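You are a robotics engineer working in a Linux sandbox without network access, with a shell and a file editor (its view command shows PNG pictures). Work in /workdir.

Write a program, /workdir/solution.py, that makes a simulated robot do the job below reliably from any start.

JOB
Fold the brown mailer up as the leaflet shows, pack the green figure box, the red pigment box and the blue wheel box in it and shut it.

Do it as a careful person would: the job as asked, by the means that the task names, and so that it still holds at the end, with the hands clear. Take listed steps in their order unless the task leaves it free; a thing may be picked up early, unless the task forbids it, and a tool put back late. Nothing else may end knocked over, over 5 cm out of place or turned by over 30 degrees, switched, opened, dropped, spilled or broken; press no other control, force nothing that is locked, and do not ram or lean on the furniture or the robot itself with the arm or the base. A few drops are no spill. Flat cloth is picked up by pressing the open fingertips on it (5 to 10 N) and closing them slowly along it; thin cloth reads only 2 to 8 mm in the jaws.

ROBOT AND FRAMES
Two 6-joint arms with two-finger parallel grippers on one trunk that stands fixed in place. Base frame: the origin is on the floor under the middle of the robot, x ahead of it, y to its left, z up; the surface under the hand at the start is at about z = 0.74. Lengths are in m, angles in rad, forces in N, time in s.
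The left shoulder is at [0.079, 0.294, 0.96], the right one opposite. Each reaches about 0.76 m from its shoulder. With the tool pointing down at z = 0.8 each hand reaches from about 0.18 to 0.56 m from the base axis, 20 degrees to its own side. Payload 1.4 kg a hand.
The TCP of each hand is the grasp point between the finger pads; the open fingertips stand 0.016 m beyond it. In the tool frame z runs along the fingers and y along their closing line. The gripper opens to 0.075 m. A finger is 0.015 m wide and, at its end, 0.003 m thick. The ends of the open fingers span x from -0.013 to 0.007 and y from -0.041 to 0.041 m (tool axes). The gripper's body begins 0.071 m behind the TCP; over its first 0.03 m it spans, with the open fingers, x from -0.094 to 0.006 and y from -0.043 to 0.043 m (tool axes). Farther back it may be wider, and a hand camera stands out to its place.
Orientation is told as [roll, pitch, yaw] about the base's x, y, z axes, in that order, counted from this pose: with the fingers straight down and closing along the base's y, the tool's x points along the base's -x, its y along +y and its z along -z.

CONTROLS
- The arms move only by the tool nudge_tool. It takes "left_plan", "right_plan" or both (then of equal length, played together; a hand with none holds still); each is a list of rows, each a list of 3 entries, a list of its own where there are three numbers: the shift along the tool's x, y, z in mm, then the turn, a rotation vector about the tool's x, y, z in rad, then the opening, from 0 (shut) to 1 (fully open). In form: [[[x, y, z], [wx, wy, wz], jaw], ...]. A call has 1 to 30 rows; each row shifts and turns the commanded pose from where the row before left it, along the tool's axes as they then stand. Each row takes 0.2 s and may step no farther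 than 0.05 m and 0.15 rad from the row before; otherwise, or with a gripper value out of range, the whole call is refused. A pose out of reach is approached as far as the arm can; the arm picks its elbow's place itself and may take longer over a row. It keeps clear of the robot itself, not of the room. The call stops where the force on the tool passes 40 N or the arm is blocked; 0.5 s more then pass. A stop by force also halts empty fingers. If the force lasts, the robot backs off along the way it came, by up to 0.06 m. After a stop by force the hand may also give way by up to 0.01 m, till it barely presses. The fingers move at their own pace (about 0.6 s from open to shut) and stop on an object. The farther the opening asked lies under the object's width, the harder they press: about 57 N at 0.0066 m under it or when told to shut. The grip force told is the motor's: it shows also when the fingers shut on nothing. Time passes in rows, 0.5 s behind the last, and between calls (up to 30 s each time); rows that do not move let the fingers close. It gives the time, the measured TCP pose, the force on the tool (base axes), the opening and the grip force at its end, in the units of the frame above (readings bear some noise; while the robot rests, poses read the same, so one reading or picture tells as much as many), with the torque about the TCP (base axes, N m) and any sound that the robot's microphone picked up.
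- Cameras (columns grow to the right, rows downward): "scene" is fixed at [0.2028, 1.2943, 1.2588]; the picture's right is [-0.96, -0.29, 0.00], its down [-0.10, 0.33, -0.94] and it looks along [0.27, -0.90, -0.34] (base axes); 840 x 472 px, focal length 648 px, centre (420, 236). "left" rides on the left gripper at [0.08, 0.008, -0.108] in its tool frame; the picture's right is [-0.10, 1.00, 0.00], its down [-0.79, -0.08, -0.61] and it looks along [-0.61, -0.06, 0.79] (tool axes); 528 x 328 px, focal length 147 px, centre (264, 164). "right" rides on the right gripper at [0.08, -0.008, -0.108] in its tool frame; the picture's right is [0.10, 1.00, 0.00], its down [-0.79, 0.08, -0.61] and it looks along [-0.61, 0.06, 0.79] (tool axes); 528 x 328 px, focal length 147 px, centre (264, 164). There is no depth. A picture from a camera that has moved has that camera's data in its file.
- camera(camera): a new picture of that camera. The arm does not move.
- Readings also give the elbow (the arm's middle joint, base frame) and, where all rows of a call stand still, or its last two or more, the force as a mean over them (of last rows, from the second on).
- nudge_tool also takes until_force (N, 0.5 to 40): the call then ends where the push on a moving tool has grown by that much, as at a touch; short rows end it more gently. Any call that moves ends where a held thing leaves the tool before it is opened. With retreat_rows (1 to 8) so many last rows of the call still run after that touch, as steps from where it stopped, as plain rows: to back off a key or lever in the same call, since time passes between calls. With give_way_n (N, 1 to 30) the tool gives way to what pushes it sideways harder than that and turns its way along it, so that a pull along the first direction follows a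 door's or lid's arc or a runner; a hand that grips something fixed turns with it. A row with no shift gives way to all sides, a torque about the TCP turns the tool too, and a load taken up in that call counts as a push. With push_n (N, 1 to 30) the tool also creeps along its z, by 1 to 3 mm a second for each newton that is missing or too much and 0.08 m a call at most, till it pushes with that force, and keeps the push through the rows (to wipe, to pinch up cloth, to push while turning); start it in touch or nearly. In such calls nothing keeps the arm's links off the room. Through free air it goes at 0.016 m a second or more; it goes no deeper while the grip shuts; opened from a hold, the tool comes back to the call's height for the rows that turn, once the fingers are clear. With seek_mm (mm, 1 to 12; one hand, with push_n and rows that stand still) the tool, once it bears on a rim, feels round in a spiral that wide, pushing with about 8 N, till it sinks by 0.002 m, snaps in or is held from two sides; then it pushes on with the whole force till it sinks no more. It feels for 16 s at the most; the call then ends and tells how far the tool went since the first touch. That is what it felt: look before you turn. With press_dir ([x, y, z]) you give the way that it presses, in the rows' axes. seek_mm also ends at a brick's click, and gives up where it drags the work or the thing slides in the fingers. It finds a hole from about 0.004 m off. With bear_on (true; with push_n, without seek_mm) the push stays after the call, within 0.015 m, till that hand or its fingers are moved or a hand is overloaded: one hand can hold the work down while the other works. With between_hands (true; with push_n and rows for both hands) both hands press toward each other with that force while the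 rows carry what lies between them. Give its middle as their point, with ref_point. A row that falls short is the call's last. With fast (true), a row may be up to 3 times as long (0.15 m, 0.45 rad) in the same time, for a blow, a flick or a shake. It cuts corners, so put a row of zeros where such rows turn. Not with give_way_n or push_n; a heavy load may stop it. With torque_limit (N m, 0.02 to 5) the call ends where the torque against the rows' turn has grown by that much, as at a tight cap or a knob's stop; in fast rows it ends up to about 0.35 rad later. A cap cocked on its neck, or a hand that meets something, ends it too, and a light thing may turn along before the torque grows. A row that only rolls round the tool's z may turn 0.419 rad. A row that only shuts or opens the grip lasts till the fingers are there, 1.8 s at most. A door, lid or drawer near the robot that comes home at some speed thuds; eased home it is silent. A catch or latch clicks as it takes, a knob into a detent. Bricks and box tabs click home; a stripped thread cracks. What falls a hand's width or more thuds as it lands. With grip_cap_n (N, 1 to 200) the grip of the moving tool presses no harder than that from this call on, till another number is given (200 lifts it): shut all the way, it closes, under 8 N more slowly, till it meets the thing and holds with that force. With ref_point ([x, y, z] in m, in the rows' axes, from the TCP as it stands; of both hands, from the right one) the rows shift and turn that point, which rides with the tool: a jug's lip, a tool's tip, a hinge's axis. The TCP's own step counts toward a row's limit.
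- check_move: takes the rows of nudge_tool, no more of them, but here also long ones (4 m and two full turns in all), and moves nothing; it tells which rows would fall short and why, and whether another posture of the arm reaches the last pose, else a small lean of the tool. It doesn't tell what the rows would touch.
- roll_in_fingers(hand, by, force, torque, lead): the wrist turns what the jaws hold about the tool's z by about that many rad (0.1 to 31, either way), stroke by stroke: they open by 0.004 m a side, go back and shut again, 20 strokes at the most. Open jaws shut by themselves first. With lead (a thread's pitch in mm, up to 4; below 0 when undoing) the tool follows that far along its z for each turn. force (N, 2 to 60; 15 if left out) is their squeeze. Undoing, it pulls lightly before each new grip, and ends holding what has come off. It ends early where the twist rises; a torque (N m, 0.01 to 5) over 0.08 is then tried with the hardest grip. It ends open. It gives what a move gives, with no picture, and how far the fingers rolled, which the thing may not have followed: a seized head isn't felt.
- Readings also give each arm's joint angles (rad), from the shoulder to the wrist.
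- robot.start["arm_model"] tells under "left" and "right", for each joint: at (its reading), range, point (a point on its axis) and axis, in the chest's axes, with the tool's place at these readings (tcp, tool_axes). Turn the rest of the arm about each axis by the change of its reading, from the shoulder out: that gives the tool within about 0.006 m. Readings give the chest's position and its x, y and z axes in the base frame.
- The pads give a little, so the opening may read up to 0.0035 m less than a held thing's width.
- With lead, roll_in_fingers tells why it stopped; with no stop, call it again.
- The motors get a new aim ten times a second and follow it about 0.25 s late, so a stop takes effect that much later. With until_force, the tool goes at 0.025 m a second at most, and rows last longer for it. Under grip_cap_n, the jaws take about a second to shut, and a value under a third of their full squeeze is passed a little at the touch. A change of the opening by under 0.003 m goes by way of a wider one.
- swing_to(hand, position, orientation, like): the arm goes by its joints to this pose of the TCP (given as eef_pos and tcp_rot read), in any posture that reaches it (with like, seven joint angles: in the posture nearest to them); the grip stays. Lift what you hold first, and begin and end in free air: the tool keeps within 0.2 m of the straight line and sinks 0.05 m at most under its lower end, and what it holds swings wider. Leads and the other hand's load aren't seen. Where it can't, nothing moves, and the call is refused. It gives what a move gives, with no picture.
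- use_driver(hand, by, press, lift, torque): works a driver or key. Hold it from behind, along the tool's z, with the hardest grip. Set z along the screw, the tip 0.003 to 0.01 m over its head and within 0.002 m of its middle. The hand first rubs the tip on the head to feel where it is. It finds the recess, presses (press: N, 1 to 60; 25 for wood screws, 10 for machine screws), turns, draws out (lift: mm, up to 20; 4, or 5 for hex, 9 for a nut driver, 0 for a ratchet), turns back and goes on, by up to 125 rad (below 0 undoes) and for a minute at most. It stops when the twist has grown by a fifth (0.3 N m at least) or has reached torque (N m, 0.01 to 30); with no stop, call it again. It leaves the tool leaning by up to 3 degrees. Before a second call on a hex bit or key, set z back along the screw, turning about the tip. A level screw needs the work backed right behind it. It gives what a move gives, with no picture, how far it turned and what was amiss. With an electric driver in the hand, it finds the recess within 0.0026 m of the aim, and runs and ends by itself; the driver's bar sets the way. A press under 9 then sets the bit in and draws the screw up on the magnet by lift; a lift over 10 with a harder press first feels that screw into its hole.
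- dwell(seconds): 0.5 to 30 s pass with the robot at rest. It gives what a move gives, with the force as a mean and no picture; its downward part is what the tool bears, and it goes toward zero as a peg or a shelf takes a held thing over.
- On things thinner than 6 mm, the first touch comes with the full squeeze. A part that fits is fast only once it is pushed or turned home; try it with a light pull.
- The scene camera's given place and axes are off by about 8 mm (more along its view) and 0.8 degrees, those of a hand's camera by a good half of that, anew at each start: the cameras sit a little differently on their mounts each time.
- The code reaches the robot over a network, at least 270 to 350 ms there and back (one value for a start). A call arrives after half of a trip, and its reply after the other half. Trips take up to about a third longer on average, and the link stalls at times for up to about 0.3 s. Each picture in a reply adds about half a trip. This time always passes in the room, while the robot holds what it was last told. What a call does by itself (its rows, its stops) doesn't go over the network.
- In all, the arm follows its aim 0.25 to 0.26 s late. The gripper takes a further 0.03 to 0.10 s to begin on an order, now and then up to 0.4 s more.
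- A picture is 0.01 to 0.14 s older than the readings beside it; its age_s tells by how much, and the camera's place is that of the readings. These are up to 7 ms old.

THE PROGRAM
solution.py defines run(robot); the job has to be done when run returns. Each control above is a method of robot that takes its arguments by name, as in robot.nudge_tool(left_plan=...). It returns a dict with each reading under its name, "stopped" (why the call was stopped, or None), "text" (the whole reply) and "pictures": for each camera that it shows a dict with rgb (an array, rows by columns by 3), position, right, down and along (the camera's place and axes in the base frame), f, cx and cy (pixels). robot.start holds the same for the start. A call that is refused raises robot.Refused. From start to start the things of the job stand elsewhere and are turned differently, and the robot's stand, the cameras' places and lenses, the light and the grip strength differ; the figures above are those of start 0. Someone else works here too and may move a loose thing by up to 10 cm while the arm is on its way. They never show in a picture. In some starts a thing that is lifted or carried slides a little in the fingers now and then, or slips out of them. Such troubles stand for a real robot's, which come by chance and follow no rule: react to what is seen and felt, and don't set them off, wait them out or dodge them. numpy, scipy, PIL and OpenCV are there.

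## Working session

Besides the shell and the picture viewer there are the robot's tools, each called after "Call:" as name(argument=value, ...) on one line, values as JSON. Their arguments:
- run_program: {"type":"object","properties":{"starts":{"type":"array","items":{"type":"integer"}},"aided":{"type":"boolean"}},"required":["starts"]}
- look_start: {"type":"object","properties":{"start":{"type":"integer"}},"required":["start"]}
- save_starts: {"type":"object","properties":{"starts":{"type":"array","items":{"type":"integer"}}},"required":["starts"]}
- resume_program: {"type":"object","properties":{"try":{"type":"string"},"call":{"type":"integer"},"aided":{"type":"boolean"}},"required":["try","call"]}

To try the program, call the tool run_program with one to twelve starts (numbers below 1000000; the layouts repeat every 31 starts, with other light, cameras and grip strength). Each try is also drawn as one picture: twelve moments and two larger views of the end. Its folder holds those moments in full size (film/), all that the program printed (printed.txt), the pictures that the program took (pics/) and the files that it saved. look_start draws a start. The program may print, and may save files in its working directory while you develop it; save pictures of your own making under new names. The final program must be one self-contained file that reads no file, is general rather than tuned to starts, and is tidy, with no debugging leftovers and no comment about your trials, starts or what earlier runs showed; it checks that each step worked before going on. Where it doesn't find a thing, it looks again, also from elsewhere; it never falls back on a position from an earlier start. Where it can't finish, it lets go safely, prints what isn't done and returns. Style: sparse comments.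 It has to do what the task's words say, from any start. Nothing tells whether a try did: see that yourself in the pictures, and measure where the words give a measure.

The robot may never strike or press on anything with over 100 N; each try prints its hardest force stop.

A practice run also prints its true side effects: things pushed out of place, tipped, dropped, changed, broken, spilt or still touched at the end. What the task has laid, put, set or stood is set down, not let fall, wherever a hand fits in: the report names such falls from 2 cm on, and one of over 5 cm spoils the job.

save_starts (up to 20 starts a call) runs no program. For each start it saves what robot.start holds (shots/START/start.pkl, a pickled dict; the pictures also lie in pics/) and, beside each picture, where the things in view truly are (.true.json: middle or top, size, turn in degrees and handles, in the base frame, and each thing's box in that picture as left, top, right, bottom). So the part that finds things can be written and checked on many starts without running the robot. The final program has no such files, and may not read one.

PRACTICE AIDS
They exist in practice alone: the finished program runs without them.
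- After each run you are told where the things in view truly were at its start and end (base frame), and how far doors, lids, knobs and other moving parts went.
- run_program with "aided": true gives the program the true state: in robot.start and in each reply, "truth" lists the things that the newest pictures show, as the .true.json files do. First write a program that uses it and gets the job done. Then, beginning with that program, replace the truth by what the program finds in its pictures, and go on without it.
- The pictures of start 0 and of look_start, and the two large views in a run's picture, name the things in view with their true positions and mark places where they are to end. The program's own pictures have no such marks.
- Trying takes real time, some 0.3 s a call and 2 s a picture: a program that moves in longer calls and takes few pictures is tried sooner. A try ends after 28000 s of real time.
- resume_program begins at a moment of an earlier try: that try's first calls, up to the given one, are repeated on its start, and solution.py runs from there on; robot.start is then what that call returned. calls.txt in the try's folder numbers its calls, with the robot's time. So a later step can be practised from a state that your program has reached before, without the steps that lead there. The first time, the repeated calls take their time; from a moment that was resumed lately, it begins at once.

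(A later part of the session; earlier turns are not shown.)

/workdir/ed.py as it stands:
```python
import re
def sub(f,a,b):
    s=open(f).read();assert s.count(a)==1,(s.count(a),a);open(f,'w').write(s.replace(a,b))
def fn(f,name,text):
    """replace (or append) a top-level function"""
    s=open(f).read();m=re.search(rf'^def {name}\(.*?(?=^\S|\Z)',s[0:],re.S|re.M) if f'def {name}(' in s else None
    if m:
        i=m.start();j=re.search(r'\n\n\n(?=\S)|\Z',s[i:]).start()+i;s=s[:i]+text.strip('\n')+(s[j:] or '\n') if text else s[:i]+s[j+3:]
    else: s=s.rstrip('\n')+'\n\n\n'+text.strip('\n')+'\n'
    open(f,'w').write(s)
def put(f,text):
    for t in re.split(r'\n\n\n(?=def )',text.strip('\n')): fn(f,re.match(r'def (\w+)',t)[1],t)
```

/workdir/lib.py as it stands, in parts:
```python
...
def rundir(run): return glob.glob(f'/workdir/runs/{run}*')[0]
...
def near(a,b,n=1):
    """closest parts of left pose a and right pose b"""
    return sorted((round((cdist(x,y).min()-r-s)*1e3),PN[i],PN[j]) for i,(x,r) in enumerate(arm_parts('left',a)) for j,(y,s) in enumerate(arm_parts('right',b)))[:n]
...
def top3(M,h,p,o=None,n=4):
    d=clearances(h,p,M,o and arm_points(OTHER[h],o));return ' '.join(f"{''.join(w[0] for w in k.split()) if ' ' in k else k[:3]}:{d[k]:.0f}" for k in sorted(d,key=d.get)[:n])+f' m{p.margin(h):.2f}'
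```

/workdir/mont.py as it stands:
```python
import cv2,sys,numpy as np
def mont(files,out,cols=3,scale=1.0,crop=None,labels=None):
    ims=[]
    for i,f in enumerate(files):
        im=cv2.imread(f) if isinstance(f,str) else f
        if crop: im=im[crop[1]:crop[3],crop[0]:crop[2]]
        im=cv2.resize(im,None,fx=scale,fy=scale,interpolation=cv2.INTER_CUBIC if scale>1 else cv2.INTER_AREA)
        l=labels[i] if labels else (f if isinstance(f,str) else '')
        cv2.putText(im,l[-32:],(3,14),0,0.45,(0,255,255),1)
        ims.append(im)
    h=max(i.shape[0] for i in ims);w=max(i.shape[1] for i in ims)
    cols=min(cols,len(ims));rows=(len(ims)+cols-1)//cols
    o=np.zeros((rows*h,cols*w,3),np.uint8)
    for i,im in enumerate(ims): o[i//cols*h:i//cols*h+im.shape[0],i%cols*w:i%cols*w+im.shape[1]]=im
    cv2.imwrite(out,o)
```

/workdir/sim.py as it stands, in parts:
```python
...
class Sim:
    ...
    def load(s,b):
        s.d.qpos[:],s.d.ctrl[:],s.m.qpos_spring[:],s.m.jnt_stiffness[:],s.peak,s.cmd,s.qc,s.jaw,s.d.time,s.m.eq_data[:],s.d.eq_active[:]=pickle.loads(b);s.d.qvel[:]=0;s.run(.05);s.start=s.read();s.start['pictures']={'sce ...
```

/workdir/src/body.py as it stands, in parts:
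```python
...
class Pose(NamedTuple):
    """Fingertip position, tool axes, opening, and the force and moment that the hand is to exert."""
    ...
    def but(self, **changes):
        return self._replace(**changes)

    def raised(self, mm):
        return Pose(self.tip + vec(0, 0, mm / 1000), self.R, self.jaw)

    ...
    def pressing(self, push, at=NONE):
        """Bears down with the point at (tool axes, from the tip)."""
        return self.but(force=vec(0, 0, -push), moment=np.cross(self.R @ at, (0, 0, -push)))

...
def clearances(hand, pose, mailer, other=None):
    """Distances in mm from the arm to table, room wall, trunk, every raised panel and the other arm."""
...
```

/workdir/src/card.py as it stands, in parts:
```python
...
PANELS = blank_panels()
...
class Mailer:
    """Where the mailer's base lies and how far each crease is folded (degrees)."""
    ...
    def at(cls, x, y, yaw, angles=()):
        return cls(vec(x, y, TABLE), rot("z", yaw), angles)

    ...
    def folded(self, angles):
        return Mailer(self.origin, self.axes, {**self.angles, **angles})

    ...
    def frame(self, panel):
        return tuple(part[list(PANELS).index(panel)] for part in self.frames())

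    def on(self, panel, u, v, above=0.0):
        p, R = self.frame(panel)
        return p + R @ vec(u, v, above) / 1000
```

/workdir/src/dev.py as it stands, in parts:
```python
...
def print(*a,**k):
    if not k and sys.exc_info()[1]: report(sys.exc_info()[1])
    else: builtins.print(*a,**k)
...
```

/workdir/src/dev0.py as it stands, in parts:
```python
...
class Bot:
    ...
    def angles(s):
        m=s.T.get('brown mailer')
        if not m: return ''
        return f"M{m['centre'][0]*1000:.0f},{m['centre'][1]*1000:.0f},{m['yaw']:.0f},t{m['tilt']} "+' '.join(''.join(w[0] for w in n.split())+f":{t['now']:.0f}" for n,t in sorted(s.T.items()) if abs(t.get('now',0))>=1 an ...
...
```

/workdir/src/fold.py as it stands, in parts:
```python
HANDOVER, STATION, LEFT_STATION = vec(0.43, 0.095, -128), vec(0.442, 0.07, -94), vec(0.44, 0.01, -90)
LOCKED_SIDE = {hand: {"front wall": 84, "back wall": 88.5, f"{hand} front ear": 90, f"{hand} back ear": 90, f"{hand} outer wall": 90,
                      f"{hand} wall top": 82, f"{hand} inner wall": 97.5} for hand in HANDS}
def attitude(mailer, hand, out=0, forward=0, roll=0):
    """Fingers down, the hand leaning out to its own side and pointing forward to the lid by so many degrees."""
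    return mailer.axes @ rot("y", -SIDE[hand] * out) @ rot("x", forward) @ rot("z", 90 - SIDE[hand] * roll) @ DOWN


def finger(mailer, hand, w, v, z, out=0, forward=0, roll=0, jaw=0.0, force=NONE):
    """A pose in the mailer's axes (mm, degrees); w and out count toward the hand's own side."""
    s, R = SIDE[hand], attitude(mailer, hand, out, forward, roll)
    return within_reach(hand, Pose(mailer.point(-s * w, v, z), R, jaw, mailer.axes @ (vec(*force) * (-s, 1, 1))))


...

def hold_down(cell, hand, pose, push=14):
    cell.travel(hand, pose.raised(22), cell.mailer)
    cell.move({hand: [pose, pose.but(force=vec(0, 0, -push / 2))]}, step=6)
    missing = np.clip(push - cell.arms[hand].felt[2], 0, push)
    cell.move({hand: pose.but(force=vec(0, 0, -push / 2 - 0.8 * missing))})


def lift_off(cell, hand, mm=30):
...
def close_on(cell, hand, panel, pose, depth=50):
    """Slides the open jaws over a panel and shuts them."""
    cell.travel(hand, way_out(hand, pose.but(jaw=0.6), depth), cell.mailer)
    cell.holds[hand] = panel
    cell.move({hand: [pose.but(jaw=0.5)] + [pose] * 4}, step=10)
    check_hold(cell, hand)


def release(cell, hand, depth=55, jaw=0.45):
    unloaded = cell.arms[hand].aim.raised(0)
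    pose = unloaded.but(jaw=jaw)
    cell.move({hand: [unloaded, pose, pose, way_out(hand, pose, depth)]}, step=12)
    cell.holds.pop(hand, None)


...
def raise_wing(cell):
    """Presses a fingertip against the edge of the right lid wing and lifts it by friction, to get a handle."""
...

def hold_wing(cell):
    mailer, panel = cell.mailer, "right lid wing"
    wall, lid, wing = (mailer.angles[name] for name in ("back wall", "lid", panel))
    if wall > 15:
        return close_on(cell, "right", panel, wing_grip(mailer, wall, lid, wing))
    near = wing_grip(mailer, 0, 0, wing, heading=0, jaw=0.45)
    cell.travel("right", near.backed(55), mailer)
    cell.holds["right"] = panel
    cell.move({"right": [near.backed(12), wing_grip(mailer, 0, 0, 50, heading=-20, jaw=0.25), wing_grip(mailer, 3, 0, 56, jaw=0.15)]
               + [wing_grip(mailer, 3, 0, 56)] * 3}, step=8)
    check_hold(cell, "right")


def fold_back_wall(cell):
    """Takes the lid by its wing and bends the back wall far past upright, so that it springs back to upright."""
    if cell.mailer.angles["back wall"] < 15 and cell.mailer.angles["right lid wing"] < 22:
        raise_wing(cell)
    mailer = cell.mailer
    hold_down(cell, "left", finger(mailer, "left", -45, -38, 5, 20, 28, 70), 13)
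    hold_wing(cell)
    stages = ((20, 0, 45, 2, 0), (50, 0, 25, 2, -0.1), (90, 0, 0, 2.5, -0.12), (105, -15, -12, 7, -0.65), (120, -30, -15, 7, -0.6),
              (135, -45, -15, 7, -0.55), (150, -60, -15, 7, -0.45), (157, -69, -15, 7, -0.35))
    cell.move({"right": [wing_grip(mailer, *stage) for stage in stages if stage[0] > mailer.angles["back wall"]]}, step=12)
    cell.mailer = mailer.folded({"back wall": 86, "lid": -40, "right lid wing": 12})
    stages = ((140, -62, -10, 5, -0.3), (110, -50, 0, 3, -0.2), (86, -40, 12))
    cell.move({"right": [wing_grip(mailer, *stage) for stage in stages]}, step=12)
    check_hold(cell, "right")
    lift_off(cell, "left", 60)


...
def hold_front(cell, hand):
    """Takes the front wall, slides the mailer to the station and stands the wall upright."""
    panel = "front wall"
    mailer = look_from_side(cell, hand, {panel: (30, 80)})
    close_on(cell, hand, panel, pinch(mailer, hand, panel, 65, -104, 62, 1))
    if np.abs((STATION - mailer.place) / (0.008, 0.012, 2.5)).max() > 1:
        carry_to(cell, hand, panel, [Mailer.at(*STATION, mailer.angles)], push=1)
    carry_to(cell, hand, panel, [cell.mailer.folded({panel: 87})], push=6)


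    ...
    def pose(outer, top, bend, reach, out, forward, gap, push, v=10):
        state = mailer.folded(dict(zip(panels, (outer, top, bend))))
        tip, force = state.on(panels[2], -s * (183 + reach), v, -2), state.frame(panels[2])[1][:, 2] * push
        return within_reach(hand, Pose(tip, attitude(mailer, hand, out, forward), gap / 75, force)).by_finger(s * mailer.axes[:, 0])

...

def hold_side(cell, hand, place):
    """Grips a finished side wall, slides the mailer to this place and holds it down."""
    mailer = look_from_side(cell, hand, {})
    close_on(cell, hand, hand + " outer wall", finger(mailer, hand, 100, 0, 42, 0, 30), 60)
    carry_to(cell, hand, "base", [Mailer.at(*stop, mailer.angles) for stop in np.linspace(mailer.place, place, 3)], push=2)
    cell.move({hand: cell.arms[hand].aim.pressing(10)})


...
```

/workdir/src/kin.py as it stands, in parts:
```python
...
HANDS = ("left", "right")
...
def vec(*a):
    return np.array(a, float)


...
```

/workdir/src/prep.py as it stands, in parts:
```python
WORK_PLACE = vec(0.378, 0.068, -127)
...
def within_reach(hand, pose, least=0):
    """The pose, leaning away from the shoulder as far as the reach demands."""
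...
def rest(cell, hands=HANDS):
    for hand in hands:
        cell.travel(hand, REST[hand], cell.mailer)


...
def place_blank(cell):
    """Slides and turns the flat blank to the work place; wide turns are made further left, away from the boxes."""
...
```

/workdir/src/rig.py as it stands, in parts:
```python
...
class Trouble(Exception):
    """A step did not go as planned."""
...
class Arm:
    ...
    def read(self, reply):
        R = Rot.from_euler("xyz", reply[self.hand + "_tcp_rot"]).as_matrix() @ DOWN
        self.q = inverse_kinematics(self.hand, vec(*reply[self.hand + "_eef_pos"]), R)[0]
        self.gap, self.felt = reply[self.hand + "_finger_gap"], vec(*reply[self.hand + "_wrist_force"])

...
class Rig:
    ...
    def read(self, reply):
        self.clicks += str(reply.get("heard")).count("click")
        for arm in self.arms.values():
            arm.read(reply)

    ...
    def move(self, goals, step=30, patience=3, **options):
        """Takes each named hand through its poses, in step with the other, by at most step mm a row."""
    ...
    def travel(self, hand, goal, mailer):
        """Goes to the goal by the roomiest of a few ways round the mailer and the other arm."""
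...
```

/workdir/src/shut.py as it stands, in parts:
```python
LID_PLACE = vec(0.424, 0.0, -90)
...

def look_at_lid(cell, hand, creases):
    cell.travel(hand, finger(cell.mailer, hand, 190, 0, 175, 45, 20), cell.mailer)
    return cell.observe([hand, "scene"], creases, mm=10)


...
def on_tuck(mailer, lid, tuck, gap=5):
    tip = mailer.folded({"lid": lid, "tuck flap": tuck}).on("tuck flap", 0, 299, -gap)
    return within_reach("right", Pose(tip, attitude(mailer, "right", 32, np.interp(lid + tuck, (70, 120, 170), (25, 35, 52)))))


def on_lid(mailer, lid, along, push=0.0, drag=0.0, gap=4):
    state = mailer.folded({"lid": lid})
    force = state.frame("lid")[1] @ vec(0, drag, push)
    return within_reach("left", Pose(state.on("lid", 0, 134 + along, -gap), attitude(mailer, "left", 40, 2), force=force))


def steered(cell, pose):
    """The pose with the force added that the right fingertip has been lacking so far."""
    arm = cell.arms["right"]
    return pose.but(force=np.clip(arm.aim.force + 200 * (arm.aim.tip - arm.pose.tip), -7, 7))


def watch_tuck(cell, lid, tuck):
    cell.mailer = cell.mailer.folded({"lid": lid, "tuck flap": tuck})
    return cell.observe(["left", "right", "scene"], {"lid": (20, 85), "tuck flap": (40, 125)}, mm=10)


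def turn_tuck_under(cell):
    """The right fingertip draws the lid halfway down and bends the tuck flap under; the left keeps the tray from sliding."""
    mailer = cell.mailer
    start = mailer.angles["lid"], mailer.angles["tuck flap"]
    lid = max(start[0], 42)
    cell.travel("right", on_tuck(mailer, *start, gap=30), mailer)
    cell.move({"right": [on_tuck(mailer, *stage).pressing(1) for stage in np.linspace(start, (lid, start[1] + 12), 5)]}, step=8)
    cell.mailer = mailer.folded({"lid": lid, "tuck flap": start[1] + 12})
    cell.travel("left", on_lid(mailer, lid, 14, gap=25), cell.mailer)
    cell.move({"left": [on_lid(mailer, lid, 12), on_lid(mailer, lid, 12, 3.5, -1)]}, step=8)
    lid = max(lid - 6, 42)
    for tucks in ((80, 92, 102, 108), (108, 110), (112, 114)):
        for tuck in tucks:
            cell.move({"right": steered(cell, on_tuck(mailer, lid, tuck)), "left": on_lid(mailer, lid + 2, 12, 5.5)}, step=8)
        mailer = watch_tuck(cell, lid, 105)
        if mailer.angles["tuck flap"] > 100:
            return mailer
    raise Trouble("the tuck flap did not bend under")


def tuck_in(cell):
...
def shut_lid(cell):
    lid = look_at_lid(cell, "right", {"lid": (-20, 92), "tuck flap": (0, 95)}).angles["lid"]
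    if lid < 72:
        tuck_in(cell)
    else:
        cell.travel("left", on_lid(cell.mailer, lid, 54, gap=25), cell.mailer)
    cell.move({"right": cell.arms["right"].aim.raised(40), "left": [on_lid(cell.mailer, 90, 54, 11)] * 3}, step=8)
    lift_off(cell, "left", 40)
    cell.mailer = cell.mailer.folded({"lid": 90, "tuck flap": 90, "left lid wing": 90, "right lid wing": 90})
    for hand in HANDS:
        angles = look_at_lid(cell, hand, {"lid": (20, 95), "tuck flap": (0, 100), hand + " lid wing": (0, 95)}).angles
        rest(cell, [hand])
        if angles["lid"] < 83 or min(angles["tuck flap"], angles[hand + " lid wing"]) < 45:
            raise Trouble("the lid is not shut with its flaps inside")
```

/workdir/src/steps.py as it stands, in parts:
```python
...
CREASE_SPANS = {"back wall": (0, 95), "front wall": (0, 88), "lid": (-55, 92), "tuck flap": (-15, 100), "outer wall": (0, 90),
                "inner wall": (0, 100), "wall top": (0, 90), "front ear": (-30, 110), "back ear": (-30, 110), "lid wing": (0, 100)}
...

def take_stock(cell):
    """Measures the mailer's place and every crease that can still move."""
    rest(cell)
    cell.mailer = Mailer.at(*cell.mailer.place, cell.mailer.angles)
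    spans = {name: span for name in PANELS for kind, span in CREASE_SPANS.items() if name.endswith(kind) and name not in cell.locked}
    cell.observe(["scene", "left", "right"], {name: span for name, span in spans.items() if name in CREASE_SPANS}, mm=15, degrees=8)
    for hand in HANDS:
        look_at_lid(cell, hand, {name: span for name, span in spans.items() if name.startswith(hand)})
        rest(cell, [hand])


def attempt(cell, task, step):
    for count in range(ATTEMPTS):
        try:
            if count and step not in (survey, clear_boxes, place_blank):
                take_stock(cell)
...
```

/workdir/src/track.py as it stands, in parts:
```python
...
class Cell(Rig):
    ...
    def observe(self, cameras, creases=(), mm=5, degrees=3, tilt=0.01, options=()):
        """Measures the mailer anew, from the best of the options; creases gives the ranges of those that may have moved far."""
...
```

```bash
cd /workdir && python - <<'E'
from ed import *
sub('src/shut.py','cell.observe(["left", "right", "scene"], {"lid": (20, 85), "tuck flap": (40, 125)}, mm=10)','cell.observe(["right", "scene"], {"lid": (20, 85), "tuck flap": (40, 130)}, mm=10)')
sub('src/shut.py','''    lid = look_at_lid(cell, "right", {"lid": (-20, 92), "tuck flap": (0, 95)}).angles["lid"]
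    if lid < 72:
''','''    creases = {"lid": (-20, 92), "tuck flap": (0, 95)}
    lid = look_at_lid(cell, "right", creases).angles["lid"]
    if lid < 25 and astray(cell.mailer, LID_PLACE, (0.016, 0.03, 7)):
        hold_side(cell, "right", LID_PLACE + (0.01, 0, 0), -28)
        release(cell, "right", 70)
        look_at_lid(cell, "right", creases)
    if lid < 72:
''')
sub('src/fold.py','''def hold_down(cell, hand, pose, push=14):
    cell.travel(hand, pose.raised(22), cell.mailer)
''','''def astray(mailer, place, tolerances):
    return np.abs((place - mailer.place) / tolerances).max() > 1


def check_place(cell, hand):
    """Someone may have moved the mailer while no hand held it."""
    expected = cell.mailer
    with suppress(Trouble):
        cell.observe([hand, "scene"])
    if astray(cell.mailer, expected.place, (0.016, 0.016, 9)):
        raise Trouble("the mailer has been moved")
    cell.mailer = expected


def hold_down(cell, hand, pose, push=14):
    cell.travel(hand, pose.raised(22), cell.mailer)
''')
sub('src/fold.py','''    cell.move({hand: pose.but(force=vec(0, 0, -push / 2 - 0.8 * missing))})
''','''    cell.move({hand: pose.but(force=vec(0, 0, -push / 2 - 0.8 * missing))})
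    check_place(cell, hand)
''')
sub('src/fold.py','''depth), cell.mailer)
    cell.holds[hand] = panel
''','''depth), cell.mailer)
    if not cell.holds:
        check_place(cell, hand)
    cell.holds[hand] = panel
''')
sub('src/fold.py','if np.abs((STATION - mailer.place) / (0.008, 0.012, 2.5)).max() > 1:','if astray(mailer, STATION, (0.008, 0.012, 2.5)):')
sub('src/fold.py','''    if cell.mailer.angles["back wall"] < 15 and cell.mailer.angles["right lid wing"] < 22:
        raise_wing(cell)
''','''    if lies_flat(cell.mailer) and astray(cell.mailer, WORK_PLACE, (0.018, 0.018, 6)):
        place_blank(cell)
    if lies_flat(cell.mailer) and cell.mailer.angles["right lid wing"] < 22:
        raise_wing(cell)
''')
sub('src/fold.py','''def hold_wing(cell):''','''def lies_flat(mailer):
    return max(mailer.angles["back wall"], mailer.angles["lid"]) < 15


def hold_wing(cell):''')
sub('src/fold.py','    if wall > 15:\n','    if not lies_flat(mailer):\n')
sub('src/fold.py','def hold_side(cell, hand, place):','def hold_side(cell, hand, place, v=0):')
sub('src/fold.py','finger(mailer, hand, 100, 0, 42, 0, 30), 60)','finger(mailer, hand, 100, v, 42, 0, 30), 60)')
put('src/steps.py','''
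def take_stock(cell):
    """Measures the mailer's place and every crease that can still move."""
    rest(cell)
    mailer = cell.mailer = Mailer.at(*cell.mailer.place, cell.mailer.angles)
    spans = {name: span for name in PANELS for kind, span in CREASE_SPANS.items() if name.endswith(kind) and name not in cell.locked}
    sprung = [mailer.folded({"back wall": wall, "lid": lid}) for wall, lid in ((0, 0), (5, 45), (60, -30)) if not cell.locked]
    cell.observe(["scene", "left", "right"], {name: span for name, span in spans.items() if name in CREASE_SPANS},
                 mm=15, degrees=8, options=[mailer] + sprung)
    squared = Mailer.at(*np.clip(cell.mailer.place, (0.4, -0.1, -105), (0.5, 0.15, -75)))
    for hand in HANDS:
        cell.travel(hand, above_side(squared, hand), cell.mailer)
        cell.observe([hand, "scene"], {name: span for name, span in spans.items() if name.startswith(hand)}, mm=10)
        rest(cell, [hand])
''')
sub('src/shut.py','''def look_at_lid(cell, hand, creases):
    cell.travel(hand, finger(cell.mailer, hand, 190, 0, 175, 45, 20), cell.mailer)
''','''def above_side(mailer, hand):
    return finger(mailer, hand, 190, 0, 175, 45, 20)


def look_at_lid(cell, hand, creases):
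    cell.travel(hand, above_side(cell.mailer, hand), cell.mailer)
''')
E
cat src/body.py; cat > t1.py <<'E'
exec(open('/workdir/lib.py').read())
C=pickle.load(open(rundir('121_start123')+'/calls.pkl','rb'))
for n,r,a in C:
    if n>=186: print(n,r['right_eef_pos'],r['right_elbow'],r['right_tcp_rot'],Pose(*a['right']).tip*1000, top3(None,'right',Pose(*a['right'])))
E
python t1.py
```

```text
TIP, PALM_EDGE, CAMERA_MOUNT = vec(0, 0, 0.016), vec(0.006, 0, -0.082), vec(0.06, 0, -0.136)
NONE = np.zeros(3)
TRUNK_FRONT, RIGHT_BOUND = 0.145, -0.41


class Pose(NamedTuple):
    """Fingertip position, tool axes, opening, and the force and moment that the hand is to exert."""
    tip: np.ndarray
    R: np.ndarray
    jaw: float = 0.0
    force: np.ndarray = NONE
    moment: np.ndarray = NONE

    @classmethod
    def of(cls, hand, q, jaw):
        p, R, _, _ = forward_kinematics(hand, q)
        return cls(p + R @ TIP, R, jaw)

    def joints(self, hand):
        return inverse_kinematics(hand, self.tip - self.R @ TIP, self.R)[0]

    def margin(self, hand):
        return inverse_kinematics(hand, self.tip - self.R @ TIP, self.R)[1]

    def but(self, **changes):
        return self._replace(**changes)

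    def raised(self, mm):
        return Pose(self.tip + vec(0, 0, mm / 1000), self.R, self.jaw)

    def backed(self, mm):
        return Pose(self.tip - self.R[:, 2] * mm / 1000, self.R, self.jaw)

    def pressing(self, push, at=NONE):
        """Bears down with the point at (tool axes, from the tip)."""
        return self.but(force=vec(0, 0, -push), moment=np.cross(self.R @ at, (0, 0, -push)))

    def by_finger(self, side):
        """Puts the tip of the finger that lies toward this side where the point between the tips was."""
        return self.but(tip=self.tip - self.R[:, 1] * np.sign(self.R[:, 1] @ side) * 0.0375 * self.jaw)

    def toward(self, other, share):
        blend = Pose(*(a + (b - a) * share for a, b in zip(self, other)))
        return blend.but(R=self.R @ turn(turn_between(self.R, other.R) * share))


def loft(*sections):
    """Points on the skin of a body given in mm by sections (z, x from, x to, y from, y to) in tool axes."""
    rings = []
    for a, b in zip(sections, sections[1:]):
        for z, x0, x1, y0, y1 in np.linspace(a, b, abs(b[0] - a[0]) // 10 + 2):
            xs, ys = (np.linspace(lo, hi, int((hi - lo) / 16) + 2) for lo, hi in ((x0, x1), (y0, y1)))
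            rings += [(x, y, z) for x in xs for y in ys if x in (x0, x1) or y in (y0, y1)]
    return np.array(rings) / 1000


FINGER = [loft((0, -5, 6, 0, 2), (-25, -27, 6, 0, 7.5), (-54, -56, 6, 0, 19)),
          loft((-54, -56, 6, 0, 19), (-66, -92, 6, 0, 23), (-75, -92, 6, 0, 23))]
PALM = loft((-75, -94, 6, -43, 43), (-100, -94, 6, -43, 43))
CAMERA = [loft((-135, -15, 80, -10, 10), (-148, -15, 80, -10, 10)),
          loft((-114, 82, 92, -19, 19), (-133, 68, 106, -19, 19), (-155, 82, 100, -19, 19))]


def arm_parts(hand, pose):
    """The arm as convex parts: points and the radius round them. The camera's two parts come last."""
    _, _, joints, axes = forward_kinematics(hand, pose.joints(hand))
    fingers = [(part + (0, 0.0375 * pose.jaw, 0)) * (1, s, 1) for part in FINGER for s in (1, -1)]
    links = [(joints[4], joints[4] + pose.R[:, 2] * 0.06, 0.031), (joints[3], joints[4], 0.036),
             (joints[4], joints[4] + SIDE[hand] * axes[4] * 0.065, 0.036), (joints[2], joints[3], 0.042)]
    return ([(np.linspace(a, b, 7), radius) for a, b, radius in links]
            + [(pose.tip + part @ pose.R.T, 0.0) for part in fingers + [PALM] + CAMERA])


def arm_points(hand, pose):
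    parts = arm_parts(hand, pose)
    return np.vstack([points for points, _ in parts]), np.concatenate([[radius] * len(points) for points, radius in parts])


def clearances(hand, pose, mailer, other=None):
    """Distances in mm from the arm to table, room wall, trunk, every raised panel and the other arm."""
    points, radii = arm_points(hand, pose)
    found = {"table": (points[:, 2] - radii).min() - TABLE, "room": (points[:, 1] - radii).min() - RIGHT_BOUND + 0.015,
             "trunk": (np.maximum(points[:, 0] - TRUNK_FRONT, points[:, 2] - 0.92) - radii).min() + 0.01}
    for i, (name, p, R) in enumerate(zip(PANELS, *mailer.frames()) if mailer else ()):
        if abs(R[2, 2]) < 0.997 or p[2] > TABLE + 0.015:
            local = (points - p) @ R
            found[name] = (np.hypot(np.maximum(beyond(i, local[:, :2] * 1000), 0) / 1000, local[:, 2]) - radii).min()
    if other is not None:
        found["other arm"] = (cdist(points[::2], other[0][::2]) - radii[::2, None] - other[1][::2]).min() - 0.02
    return {name: distance * 1000 for name, distance in found.items()}
187 [0.3456, -0.2205, 0.9992] [0.159, -0.2669, 1.21] [0.035, 0.068, 0.688] [ 360. -220.  980.] roo:113 tru:184 tab:240 m0.11
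188 [0.2363, -0.1057, 0.9056] [-0.0251, -0.3879, 1.182] [0.639, -0.316, -0.693] [249.4 -84.9 915. ] roo:-24 tru:35 tab:172 m0.29
189 [0.2352, -0.1049, 0.9064] [-0.025, -0.3891, 1.1819] [0.639, -0.316, -0.681] [258.6 -95.  904.7] roo:-6 tru:38 tab:162 m0.35
190 [0.2352, -0.1048, 0.9064] [-0.025, -0.3891, 1.1819] [0.639, -0.316, -0.681] [258.6 -95.  904.7] roo:-6 tru:38 tab:162 m0.35
191 [0.2352, -0.1048, 0.9065] [-0.025, -0.3891, 1.1819] [0.639, -0.316, -0.681] [258.6 -95.  904.7] roo:-6 tru:38 tab:162 m0.35
192 [0.2224, -0.1284, 0.8974] [-0.0259, -0.389, 1.1819] [0.496, -0.312, -0.695] [ 221.5 -114.   947.9] roo:-54 tru:57 tab:205 m0.45
193 [0.3432, -0.2187, 0.9999] [0.1551, -0.268, 1.2121] [0.046, 0.052, 0.691] [ 360. -220.  980.] roo:113 tru:184 tab:240 m0.11
194 [0.3449, -0.2201, 0.9977] [0.1581, -0.268, 1.2109] [0.047, 0.061, 0.688] [ 360. -220.  980.] roo:113 tru:184 tab:240 m0.11
```

```bash
cd /workdir && cat > t1.py <<'E'
exec(open('/workdir/lib.py').read())
for d in sorted(glob.glob('runs/107*')+glob.glob('runs/119*')+glob.glob('runs/121*')):
    C=pickle.load(open(d+'/calls.pkl','rb'))
    x=sorted((round(clearances('right',Pose(*a['right']),None)['room']),n) for n,r,a in C)
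    print(d,x[:4],min(r['right_elbow'][1] for n,r,a in C),open(d+'/log.txt').read().count('leant'))
E
python t1.py; ./x 'let_go(c);take_stock(c);chain(c,9,10,tries=2)' -r 121_start125:take_stock
```

```text
runs/107_start110 [(31, 176), (39, 39), (40, 47), (40, 55)] -0.3211 0
runs/107_start111 [(31, 190), (35, 250), (35, 251), (35, 254)] -0.3341 0
runs/107_start112 [(31, 144), (39, 40), (39, 48), (54, 47)] -0.3379 0
runs/107_start113 [(-106, 1), (-106, 2), (31, 162), (38, 222)] -0.3371 0
runs/107_start114 [(31, 223), (35, 440), (39, 40), (39, 54)] -0.336 0
runs/107_start115 [(-52, 1), (-52, 2), (31, 233), (34, 293)] -0.3411 0
runs/119_start116 [(31, 198), (32, 258), (32, 259), (32, 262)] -0.3419 0
runs/119_start117 [(31, 169), (39, 40), (39, 61), (40, 48)] -0.3329 0
runs/119_start118 [(26, 36), (26, 38), (31, 196), (31, 257)] -0.3259 0
runs/119_start119 [(15, 36), (15, 38), (31, 162), (36, 222)] -0.3271 0
runs/119_start120 [(31, 351), (32, 412), (32, 413), (32, 416)] -0.3271 0
runs/119_start121 [(31, 182), (34, 365), (38, 242), (38, 243)] -0.32 0
runs/121_start123 [(-54, 192), (-24, 188), (-6, 189), (-6, 190)] -0.3891 6
runs/121_start124 [(31, 199), (36, 259), (36, 260), (36, 263)] -0.3272 0
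runs/121_start125 [(31, 268), (34, 328), (34, 329), (34, 332)] -0.3308 0
runs/121_start129 [(24, 36), (31, 238), (35, 299), (35, 300)] -0.3251 0
resume 121_start125 568
```

Call:
resume_program(try="121_start125", call=568, aided=true)

```text
start 125: the program ran to its end; ended at 1536 s after 111 calls; force stops 0; side effects: none; picture: runs/122_start125/film.png
truly, at the start (base frame, m): brown mailer middle [0.431, 0.276, 0.741], turned -57.0 degrees; green figure box middle [0.294, -0.232, 0.748], turned 125.0 degrees; brown mailer inside top [0.434, 0.278, 0.743], turned -57.0 degrees; red pigment box middle [0.395, -0.161, 0.748], turned 93.0 degrees; blue wheel box middle [0.492, -0.067, 0.748], turned -57.0 degrees; brown mailer front wall middle [0.348, 0.223, 0.741], turned to 0.0 degrees (shut 90.0, open 0.0); brown mailer left front ear middle [0.281, 0.331, 0.741], turned to -0.0 degrees (shut 90.0, open 0.0); brown mailer right front ear middle [0.418, 0.116, 0.741], turned to -0.0 degrees (shut 90.0, open 0.0); brown mailer left outer wall middle [0.355, 0.394, 0.741], turned to 0.0 degrees (shut 90.0, open 0.0); brown mailer right outer wall middle [0.506, 0.158, 0.741], turned to 0.0 degrees (shut 90.0, open 0.0); brown mailer left wall top middle [0.334, 0.427, 0.741], turned to 0.0 degrees (shut 90.0, open 0.0); brown mailer back wall middle [0.513, 0.329, 0.741], turned to -0.0 degrees (shut 90.0, open 0.0); brown mailer right wall top middle [0.527, 0.124, 0.741], turned to 0.0 degrees (shut 90.0, open 0.0); brown mailer left inner wall middle [0.313, 0.46, 0.741], turned to 0.0 degrees (shut 90.0, open 0.0); brown mailer left back ear middle [0.444, 0.435, 0.741], turned to 0.0 degrees (shut 90.0, open 0.0); brown mailer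 right back ear middle [0.581, 0.22, 0.741], turned to 0.0 degrees (shut 90.0, open 0.0)
truly, at the end (base frame, m): brown mailer middle [0.382, -0.014, 0.741], turned -78.0 degrees; green figure box middle [0.374, -0.027, 0.751], turned -78.0 degrees; brown mailer inside top [0.386, -0.013, 0.743], turned -78.0 degrees; red pigment box middle [0.373, -0.03, 0.767], turned 102.0 degrees; blue wheel box middle [0.374, -0.031, 0.783], turned 101.0 degrees; brown mailer right lid wing middle [0.428, -0.099, 0.872], turned to 86.2 degrees (shut 90.0, open 0.0); brown mailer right wall top middle [0.403, -0.112, 0.815], turned to 87.6 degrees (shut 90.0, open 0.0); brown mailer tuck flap middle [0.397, -0.01, 0.937], turned to 78.5 degrees (shut 90.0, open 0.0); brown mailer right front ear middle [0.366, -0.119, 0.779], turned to 89.5 degrees (shut 90.0, open 0.0); brown mailer left lid wing middle [0.388, 0.083, 0.872], turned to 87.7 degrees (shut 90.0, open 0.0); brown mailer right outer wall middle [0.404, -0.115, 0.778], turned to 89.6 degrees (shut 90.0, open 0.0); brown mailer right inner wall middle [0.402, -0.108, 0.779], turned to 91.8 degrees (shut 90.0, open 0.0); brown mailer lid middle [0.435, -0.002, 0.874], turned to 4.4 degrees (shut 90.0, open 0.0); brown mailer left wall top middle [0.36, 0.084, 0.815], turned to 87.0 degrees (shut 90.0, open 0.0); brown mailer front wall middle [0.318, -0.028, 0.778], turned to 84.1 degrees (shut 90.0, open 0.0); brown mailer left outer wall middle [0.36, 0.088, 0.778], turned to 89.6 degrees (shut 90.0, open 0.0)
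truly, parts that move: brown mailer front wall turns from 90 (shut) to 0 (open) degrees: 0 at the start, -0.1 to 88.9 on the way, 84.1 at the end; brown mailer left front ear turns from 90 (shut) to 0 (open) degrees: -0 at the start, -0 to 164.7 on the way, 89.6 at the end; brown mailer right front ear turns from 90 (shut) to 0 (open) degrees: -0 at the start, -0 to 169.7 on the way, 89.5 at the end; brown mailer left outer wall turns from 90 (shut) to 0 (open) degrees: 0 at the start, 0 to 90.3 on the way, 89.6 at the end; brown mailer right outer wall turns from 90 (shut) to 0 (open) degrees: 0 at the start, -0.1 to 89.9 on the way, 89.6 at the end; brown mailer left wall top turns from 90 (shut) to 0 (open) degrees: 0 at the start, 0 to 90.8 on the way, 87 at the end; brown mailer back wall turns from 90 (shut) to 0 (open) degrees: -0 at the start, -0.1 to 147.3 on the way, 91 at the end; brown mailer right wall top turns from 90 (shut) to 0 (open) degrees: 0 at the start, 0 to 97.7 on the way, 87.6 at the end
```

```bash
cd /workdir && cat > lq <<'E'
#!/bin/bash
./lg "$@" | sed -E 's/ (GRE|RED|BLU):[-0-9,]+//g; s/ (lwt|liw|rwt|riw)[-+][0-9]+//g'
E
chmod +x lq; ./lq 70
```

```text
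# runs/122_start125
start fw:84 lfe:90 rfe:90 low:90 row:90 lwt:87 bw:91 rwt:89 liw:92 lbe:90 rbe:90 llw:88 l:10 riw:90 rlw:87 tf:72 M:404,-5,-86,0
release L-319,-30,298 e0,-0,2 F-0,-0,2 
release R223,-73,299 e-0,2,3 F-0,1,2 
== take_stock 572 t1300.8
 est-true -8.6,5.8,0.6 s0.72
 est-true -6.7,3.7,1.0 llw+5 s0.67
 est-true -9.2,4.4,0.2 s0.74
 est-true -8.3,4.4,0.4 s0.73
 est-true -9.5,6.2,0.7 s0.75
close_on R99,-58,94 e-1,0,1 F1,-1,2 g45 l:8 tf:81
 est-true -6.2,2.8,0.9 s0.66
close_on R97,-24,46 e-3,4,4 F1,-1,2 g8.8 tf:125 M:419,2,-86,0
carry_to R97,7,47 e-5,4,5 F-0,-2,3 g8.8 M:456,2,-90,0
hold_side R94,-24,47 e-6,4,5 F0,-2,14 g8.8 
release R101,-63,103 e1,0,0 F0,2,-2 g34 tf:75 M:459,6,-91,0
 est-true -8.8,7.4,1.2 s0.70
turn_tuck_un R0,-49,142 e0,2,3 F-0,0,1 l:29 tf:94
turn_tuck_un L-2,59,82 e-2,0,-4 F-0,1,1 l:24 tf:103 M:450,7,-89,0
turn_tuck_un L-2,48,79 e-2,-11,-7 F-0,5,1 R1,-62,142 e1,-6,-5 F-1,-1,-0 M:436,8,-90,0
turn_tuck_un L-2,48,78 e-2,-11,-7 F0,2,2 R-1,-49,142 e-1,2,3 F1,-1,2 l:18 tf:114
turn_tuck_un L-2,48,78 e-2,-11,-7 F-0,3,2 R-1,-43,136 e-1,2,3 F0,-1,1 tf:121
turn_tuck_un L-2,48,78 e-2,-11,-7 F-1,2,2 R0,-45,126 e0,-2,-3 F0,-1,1 l:23 tf:125
 est-true -5.9,2.9,1.3 s0.62
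tuck_in L-1,42,85 e-1,-13,-8 F1,4,-1 R1,-38,138 e1,-3,-3 F0,-1,1 l:12 M:412,5,-87,0
tuck_in L-0,37,95 e-0,-7,-5 F-1,4,0 R-1,-41,126 e-1,4,3 F1,-1,2 l:18 tf:131
tuck_in L-0,26,101 e-0,-4,-3 F-0,3,3 R1,-55,100 e1,-3,-4 F1,-1,1 l:32 tf:127 M:410,4,-86,0
tuck_in L0,20,102 e0,3,1 F1,4,3 R-1,-55,83 e-1,0,-1 F0,-1,1 l:39 tf:131
 est-true -8.7,4.2,0.4 llw-6 s0.65
tuck_in L-16,6,65 e-16,-5,-24 F-1,2,1 R-1,-68,105 e-1,2,3 F0,-0,-0 l:4 tf:100 M:348,-2,-78,0
shut_lid L-25,-4,36 e-25,-13,-43 F-0,1,0 R0,-69,142 e0,0,0 F0,-0,-2 l:1 tf:72 M:340,-4,-75,0
lift_off L-1,10,118 e-1,1,-2 F-0,-1,-1 l:3 M:347,-7,-79,0
 est-true -6.5,3.9,1.4 l+11 tf-36 llw+8 s0.64
TROUBLE 624 the lid is not shut with its flaps inside
## t 347,-7,-79 fw:84 bw:91 tf:72 lfe:90 lbe:90 llw:88 low:90 lwt:87 liw:92 rfe:90 rbe:90 rlw:87 row:90 rwt:88 riw:91
release L-306,69,299 e1,-1,3 F0,0,-0 
release R8,-51,180 e0,2,3 F1,2,-1 
== take_stock+ 628 t1428.5
 est-true -7.6,4.0,1.5 s0.76
 est-true -7.6,2.5,1.6 s0.73
 est-true -7.6,2.8,1.3 s0.74
 est-true -8.2,3.6,1.3 s0.74
 est-true -8.9,4.3,1.4 s0.77
close_on R99,-57,95 e-1,1,1 F1,-1,1 g45 tf:79
 est-true -6.5,2.6,1.6 s0.68
close_on R100,-24,45 e-0,4,3 F1,-2,2 g8.8 l:5 tf:127 M:362,-1,-78,0
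carry_to R107,47,45 e-2,2,3 F0,-3,4 g8.8 M:453,0,-90,0
hold_side R95,-25,47 e-5,3,5 F0,-4,12 g8.8 
release R100,-63,104 e-0,-0,1 F1,0,-0 g34 l:7 tf:78 M:456,2,-90,0
 est-true -9.5,7.7,0.9 s0.71
turn_tuck_un R0,-50,141 e0,1,2 F0,1,2 l:27 tf:96
turn_tuck_un L-3,60,79 e-3,1,-6 F0,4,0 l:22 tf:105 M:446,3,-89,0
turn_tuck_un L-2,48,79 e-2,-10,-7 F-0,4,4 R3,-61,139 e3,-5,-8 F0,-0,-0 l:15 tf:96 M:433,2,-89,0
turn_tuck_un L-2,48,79 e-2,-11,-7 F-0,4,2 R-3,-46,145 e-3,5,6 F-0,-0,1 l:7
turn_tuck_un L-2,48,79 e-2,-11,-7 F0,4,1 R3,-50,125 e3,-5,-8 F-0,0,2 tf:84
turn_tuck_un L-2,48,79 e-2,-11,-7 F-0,4,2 R-3,-38,135 e-3,4,6 F1,-0,-1 l:5 tf:81
 est-true -7.7,3.9,0.4 l+7 tf-14 s0.58
turn_tuck_un L-5,43,73 e-5,-16,-12 F-1,2,-0 R-1,-40,130 e-1,2,1 F-0,1,0 M:407,-4,-83,0
turn_tuck_un L-5,42,73 e-5,-16,-13 F-0,2,0 R1,-43,127 e1,-2,-2 F-0,-1,0 tf:78
 est-true -6.6,4.1,0.7 l+8 tf-12 s0.56
turn_tuck_un L-10,37,66 e-10,-22,-20 F1,2,-0 R1,-40,128 e1,-0,1 F-1,0,-1 M:376,-12,-75,0
turn_tuck_un L-10,36,65 e-10,-22,-20 F-0,2,0 R-0,-39,128 e-0,-1,1 F1,-1,1 
 est-true -6.8,4.2,0.8 l+12 tf-38 llw-7 s0.57
TROUBLE 675 the tuck flap did not bend under tuck_in turn_tuck_under
## t 376,-12,-75 tf:79
release L-29,92,131 e0,-1,-1 F1,0,0 M:382,-14,-78,0
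release R9,-51,165 e-1,2,4 F1,1,0 
## 9 382,-14,-78
## FAILED
== end 679 t1536.3
```

```bash
cd /workdir && cp -r src bak/src_122
python - <<'E'
from ed import *
put('src/shut.py','''
def on_lid(mailer, lid, along, push=0.0, drag=0.0, gap=4):
    state = mailer.folded({"lid": lid})
    force = state.frame("lid")[1] @ vec(0, drag, push)
    return within_reach("left", Pose(state.on("lid", -15, 134 + along, -gap), attitude(mailer, "left", 40, 2), force=force))


def turn_tuck_under(cell):
    """The right fingertip draws the lid halfway down and bends the tuck flap under; the left keeps the lid from rising."""
    mailer = cell.mailer
    start = mailer.angles["lid"], mailer.angles["tuck flap"]
    lid = max(start[0], 42)
    cell.travel("right", on_tuck(mailer, *start, gap=30), mailer)
    cell.move({"right": [on_tuck(mailer, *stage).pressing(1) for stage in np.linspace(start, (lid, start[1] + 12), 5)]}, step=8)
    cell.mailer = mailer.folded({"lid": lid - 12, "tuck flap": start[1] + 24})
    cell.travel("left", on_lid(mailer, lid - 12, 90, gap=20), cell.mailer)
    cell.move({"left": on_lid(mailer, lid, 90)}, step=6)
    for tucks in ((80, 92, 102, 108), (108, 110), (112, 114)):
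        for tuck in tucks:
            cell.move({"right": steered(cell, on_tuck(mailer, lid, max(tuck, start[1] + 15))), "left": on_lid(mailer, lid, 90, 1)}, step=8)
        mailer = watch_tuck(cell, lid, 105)
        if mailer.angles["tuck flap"] > 100:
            return mailer
    raise Trouble("the tuck flap did not bend under")


def tuck_in(cell):
    """Lowers the lid with the tuck flap held bent until it is behind the front wall."""
    mailer = turn_tuck_under(cell)
    for lid in np.linspace(min(mailer.angles["lid"], 52), 65, 5)[1:]:
        cell.move({"right": steered(cell, on_tuck(mailer, lid, 108)), "left": on_lid(mailer, lid, 90, 2)}, step=6)
    mailer = watch_tuck(cell, 65, 105)
    if mailer.on("tuck flap", 0, 320) @ mailer.axes[:, 1] < mailer.on("front wall", 0, -134) @ mailer.axes[:, 1]:
        raise Trouble("the tuck flap is not behind the front wall")
    cell.move({"right": [on_tuck(mailer, 65, 100), on_tuck(mailer, 60, 95, gap=12)],
               "left": [on_lid(mailer, 72, 90, 4), on_lid(mailer, 80, 90, 5)]}, step=6)
''')
sub('src/shut.py','on_lid(cell.mailer, lid, 54, gap=25)','on_lid(cell.mailer, lid, 90, gap=25)')
sub('src/shut.py','on_lid(cell.mailer, 90, 54, 11)','on_lid(cell.mailer, 90, 90, 7)')
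E
cat > t1.py <<'E'
exec(open('/workdir/lib.py').read())
for dx in (-.02,0,.02):
  M=Mailer.at(*(LID_PLACE+(dx,0,0)),{**LOCKED_SIDE['left'],**LOCKED_SIDE['right'],'left lid wing':88,'right lid wing':88})
  for l,t,g in ((30,75,20),(42,65,4),(42,108,4),(65,108,4),(80,95,4),(90,90,4)):
    a=on_lid(M,l,90,gap=g);b=on_tuck(M,min(max(l,42),65),t) if l<80 else on_tuck(M,60,95,12).raised(40*(l==90))
    print(dx,l,t,near(a,b),top3(M.folded({'lid':l,'tuck flap':t}),'left',a))
E
python t1.py; ./x 'chain(c,9,10,tries=1)' -r 121_start125:9
```

```text
-0.02 30 75 [(79, 'palm', 'palm')] lid:14 tf:25 llw:27 bw:90 m0.77
-0.02 42 65 [(60, 'f2', 'f1')] lid:0 tf:15 llw:17 bw:86 m0.92
-0.02 42 108 [(45, 'f1', 'f1')] lid:0 tf:15 llw:17 bw:86 m0.92
-0.02 65 108 [(43, 'f1', 'f1')] lid:0 tf:22 llw:27 fw:64 m0.93
-0.02 80 95 [(40, 'f2', 'f1')] lid:1 tf:24 llw:31 fw:45 m0.93
-0.02 90 90 [(48, 'palm', 'f1')] lid:2 tf:24 llw:34 liw:35 m0.93
0 30 75 [(79, 'palm', 'palm')] lid:14 tf:25 llw:27 bw:90 m0.70
0 42 65 [(60, 'f2', 'f1')] lid:0 tf:15 llw:17 bw:86 m0.86
0 42 108 [(45, 'f1', 'f1')] lid:0 tf:15 llw:17 bw:86 m0.86
0 65 108 [(43, 'f1', 'f1')] lid:0 tf:22 llw:27 fw:64 m0.92
0 80 95 [(40, 'f2', 'f1')] lid:1 tf:24 llw:31 fw:45 m0.92
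0 90 90 [(48, 'palm', 'f1')] lid:2 tf:24 llw:34 liw:35 m0.93
0.02 30 75 [(79, 'palm', 'palm')] lid:14 tf:25 llw:27 bw:90 m0.62
0.02 42 65 [(60, 'f2', 'f1')] lid:0 tf:15 llw:17 bw:86 m0.79
0.02 42 108 [(45, 'f1', 'f1')] lid:0 tf:15 llw:17 bw:86 m0.79
0.02 65 108 [(43, 'f1', 'f1')] lid:0 tf:22 llw:27 fw:64 m0.92
0.02 80 95 [(40, 'f2', 'f1')] lid:1 tf:24 llw:31 fw:45 m0.92
0.02 90 90 [(48, 'palm', 'f1')] lid:2 tf:24 llw:34 liw:35 m0.92
resume 121_start125 540
```

Call:
resume_program(try="121_start125", call=540, aided=true)

```text
start 125: the program ran to its end; ended at 1288 s after 25 calls; force stops 0; side effects: none; picture: runs/123_start125/film.png
truly, at the start (base frame, m): brown mailer middle [0.431, 0.276, 0.741], turned -57.0 degrees; green figure box middle [0.294, -0.232, 0.748], turned 125.0 degrees; brown mailer inside top [0.434, 0.278, 0.743], turned -57.0 degrees; red pigment box middle [0.395, -0.161, 0.748], turned 93.0 degrees; blue wheel box middle [0.492, -0.067, 0.748], turned -57.0 degrees; brown mailer front wall middle [0.348, 0.223, 0.741], turned to 0.0 degrees (shut 90.0, open 0.0); brown mailer left front ear middle [0.281, 0.331, 0.741], turned to -0.0 degrees (shut 90.0, open 0.0); brown mailer right front ear middle [0.418, 0.116, 0.741], turned to -0.0 degrees (shut 90.0, open 0.0); brown mailer left outer wall middle [0.355, 0.394, 0.741], turned to 0.0 degrees (shut 90.0, open 0.0); brown mailer right outer wall middle [0.506, 0.158, 0.741], turned to 0.0 degrees (shut 90.0, open 0.0); brown mailer left wall top middle [0.334, 0.427, 0.741], turned to 0.0 degrees (shut 90.0, open 0.0); brown mailer back wall middle [0.513, 0.329, 0.741], turned to -0.0 degrees (shut 90.0, open 0.0); brown mailer right wall top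 middle [0.527, 0.124, 0.741], turned to 0.0 degrees (shut 90.0, open 0.0); brown mailer left inner wall middle [0.313, 0.46, 0.741], turned to 0.0 degrees (shut 90.0, open 0.0); brown mailer left back ear middle [0.444, 0.435, 0.741], turned to 0.0 degrees (shut 90.0, open 0.0); brown mailer right back ear middle [0.581, 0.22, 0.741], turned to 0.0 degrees (shut 90.0, open 0.0)
truly, at the end (base frame, m): brown mailer middle [0.457, -0.011, 0.741], turned -85.0 degrees; green figure box middle [0.449, -0.018, 0.751], turned -86.0 degrees; brown mailer inside top [0.461, -0.011, 0.743], turned -85.0 degrees; red pigment box middle [0.448, -0.022, 0.767], turned 95.0 degrees; blue wheel box middle [0.449, -0.023, 0.783], turned 94.0 degrees; brown mailer right lid wing middle [0.486, -0.102, 0.86], turned to 87.4 degrees (shut 90.0, open 0.0); brown mailer tuck flap middle [0.45, -0.012, 0.936], turned to 51.0 degrees (shut 90.0, open 0.0); brown mailer right wall top middle [0.466, -0.111, 0.815], turned to 89.1 degrees (shut 90.0, open 0.0); brown mailer right front ear middle [0.428, -0.114, 0.779], turned to 89.5 degrees (shut 90.0, open 0.0); brown mailer right outer wall middle [0.466, -0.114, 0.778], turned to 89.6 degrees (shut 90.0, open 0.0); brown mailer right inner wall middle [0.465, -0.107, 0.779], turned to 90.4 degrees (shut 90.0, open 0.0); brown mailer left lid wing middle [0.469, 0.084, 0.86], turned to 87.7 degrees (shut 90.0, open 0.0); brown mailer right back ear middle [0.503, -0.107, 0.779], turned to 89.5 degrees (shut 90.0, open 0.0); brown mailer left wall top middle [0.448, 0.089, 0.815], turned to 87.5 degrees (shut 90.0, open 0.0); brown mailer lid middle [0.503, -0.007, 0.87], turned to 26.0 degrees (shut 90.0, open 0.0); brown mailer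 front wall middle [0.392, -0.017, 0.778], turned to 84.2 degrees (shut 90.0, open 0.0)
truly, parts that move: brown mailer front wall turns from 90 (shut) to 0 (open) degrees: 0 at the start, -0.1 to 88.9 on the way, 84.2 at the end; brown mailer left front ear turns from 90 (shut) to 0 (open) degrees: -0 at the start, -0 to 164.7 on the way, 89.5 at the end; brown mailer right front ear turns from 90 (shut) to 0 (open) degrees: -0 at the start, -0 to 169.7 on the way, 89.5 at the end; brown mailer left outer wall turns from 90 (shut) to 0 (open) degrees: 0 at the start, 0 to 90.3 on the way, 89.6 at the end; brown mailer right outer wall turns from 90 (shut) to 0 (open) degrees: 0 at the start, -0.1 to 89.8 on the way, 89.6 at the end; brown mailer left wall top turns from 90 (shut) to 0 (open) degrees: 0 at the start, 0 to 90.8 on the way, 87.5 at the end; brown mailer back wall turns from 90 (shut) to 0 (open) degrees: -0 at the start, -0.1 to 147.3 on the way, 85 at the end; brown mailer right wall top turns from 90 (shut) to 0 (open) degrees: 0 at the start, 0 to 97.7 on the way, 89.1 at the end
```

```bash
cd /workdir && ./lq 70
```

```text
# runs/123_start125
start fw:84 lfe:90 rfe:90 low:90 row:90 lwt:88 bw:84 rwt:89 liw:92 lbe:90 rbe:90 llw:88 l:4 riw:90 rlw:87 tf:49 M:430,-4,-92,0
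 est-true -5.6,5.1,0.6 l-6 s0.75
turn_tuck_un R-1,-53,166 e-1,6,5 F0,1,1 l:38 tf:69
turn_tuck_un L-14,18,150 e1,10,5 F-0,2,1 l:43 tf:63
turn_tuck_un L-15,11,147 e-0,2,2 F1,0,1 R1,-61,142 e1,-5,-5 F0,-0,2 l:48 tf:70
turn_tuck_un L-15,11,147 e0,2,2 F0,1,1 R-2,-53,139 e-2,-2,-0 F1,-1,1 tf:78
turn_tuck_un L-15,11,147 e0,2,2 F-1,1,1 R-2,-47,134 e-2,-1,1 F1,-2,2 tf:86
turn_tuck_un L-15,11,147 e0,2,2 F-0,1,0 R-2,-44,131 e-2,-2,1 F1,-2,2 tf:92
 est-true -5.7,1.6,0.7 tf+7 s0.61
turn_tuck_un L-15,10,149 e0,1,4 F-1,0,0 R-4,-43,131 e-4,-1,2 F-2,-2,1 
turn_tuck_un L-15,10,149 e0,2,4 F-1,0,2 R0,-41,129 e0,0,0 F-1,-1,2 l:50 tf:86 M:438,-7,-89,0
 est-true -5.1,1.6,-0.0 tf+5 s0.57
turn_tuck_un L-15,8,148 e0,-0,3 F-1,-1,1 R6,-38,124 e6,2,-4 F0,-3,2 l:54 tf:84 M:454,-12,-84,0
turn_tuck_un L-15,8,148 e0,-0,3 F1,-0,1 R5,-38,123 e5,1,-4 F1,-2,2 
 est-true -7.2,2.2,-0.1 tf+8 s0.59
TROUBLE 561 the tuck flap did not bend under tuck_in turn_tuck_under
## t 454,-12,-84 fw:84 bw:85 l:54 tf:84 lfe:90 lbe:90 llw:88 low:90 lwt:88 liw:92 rfe:90 rbe:90 rlw:88 row:90 rwt:89 riw:90
release L-58,-4,189 e0,-1,-2 F0,-0,-0
let_go L-318,-55,241 e-1,-0,1 F1,2,0 M:456,-11,-85,0
release R8,-95,164 e-1,2,3 F0,1,-1 l:26 tf:51
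## 9 457,-11,-85 l:26 tf:51
## FAILED
== end 565 t1288.2
```

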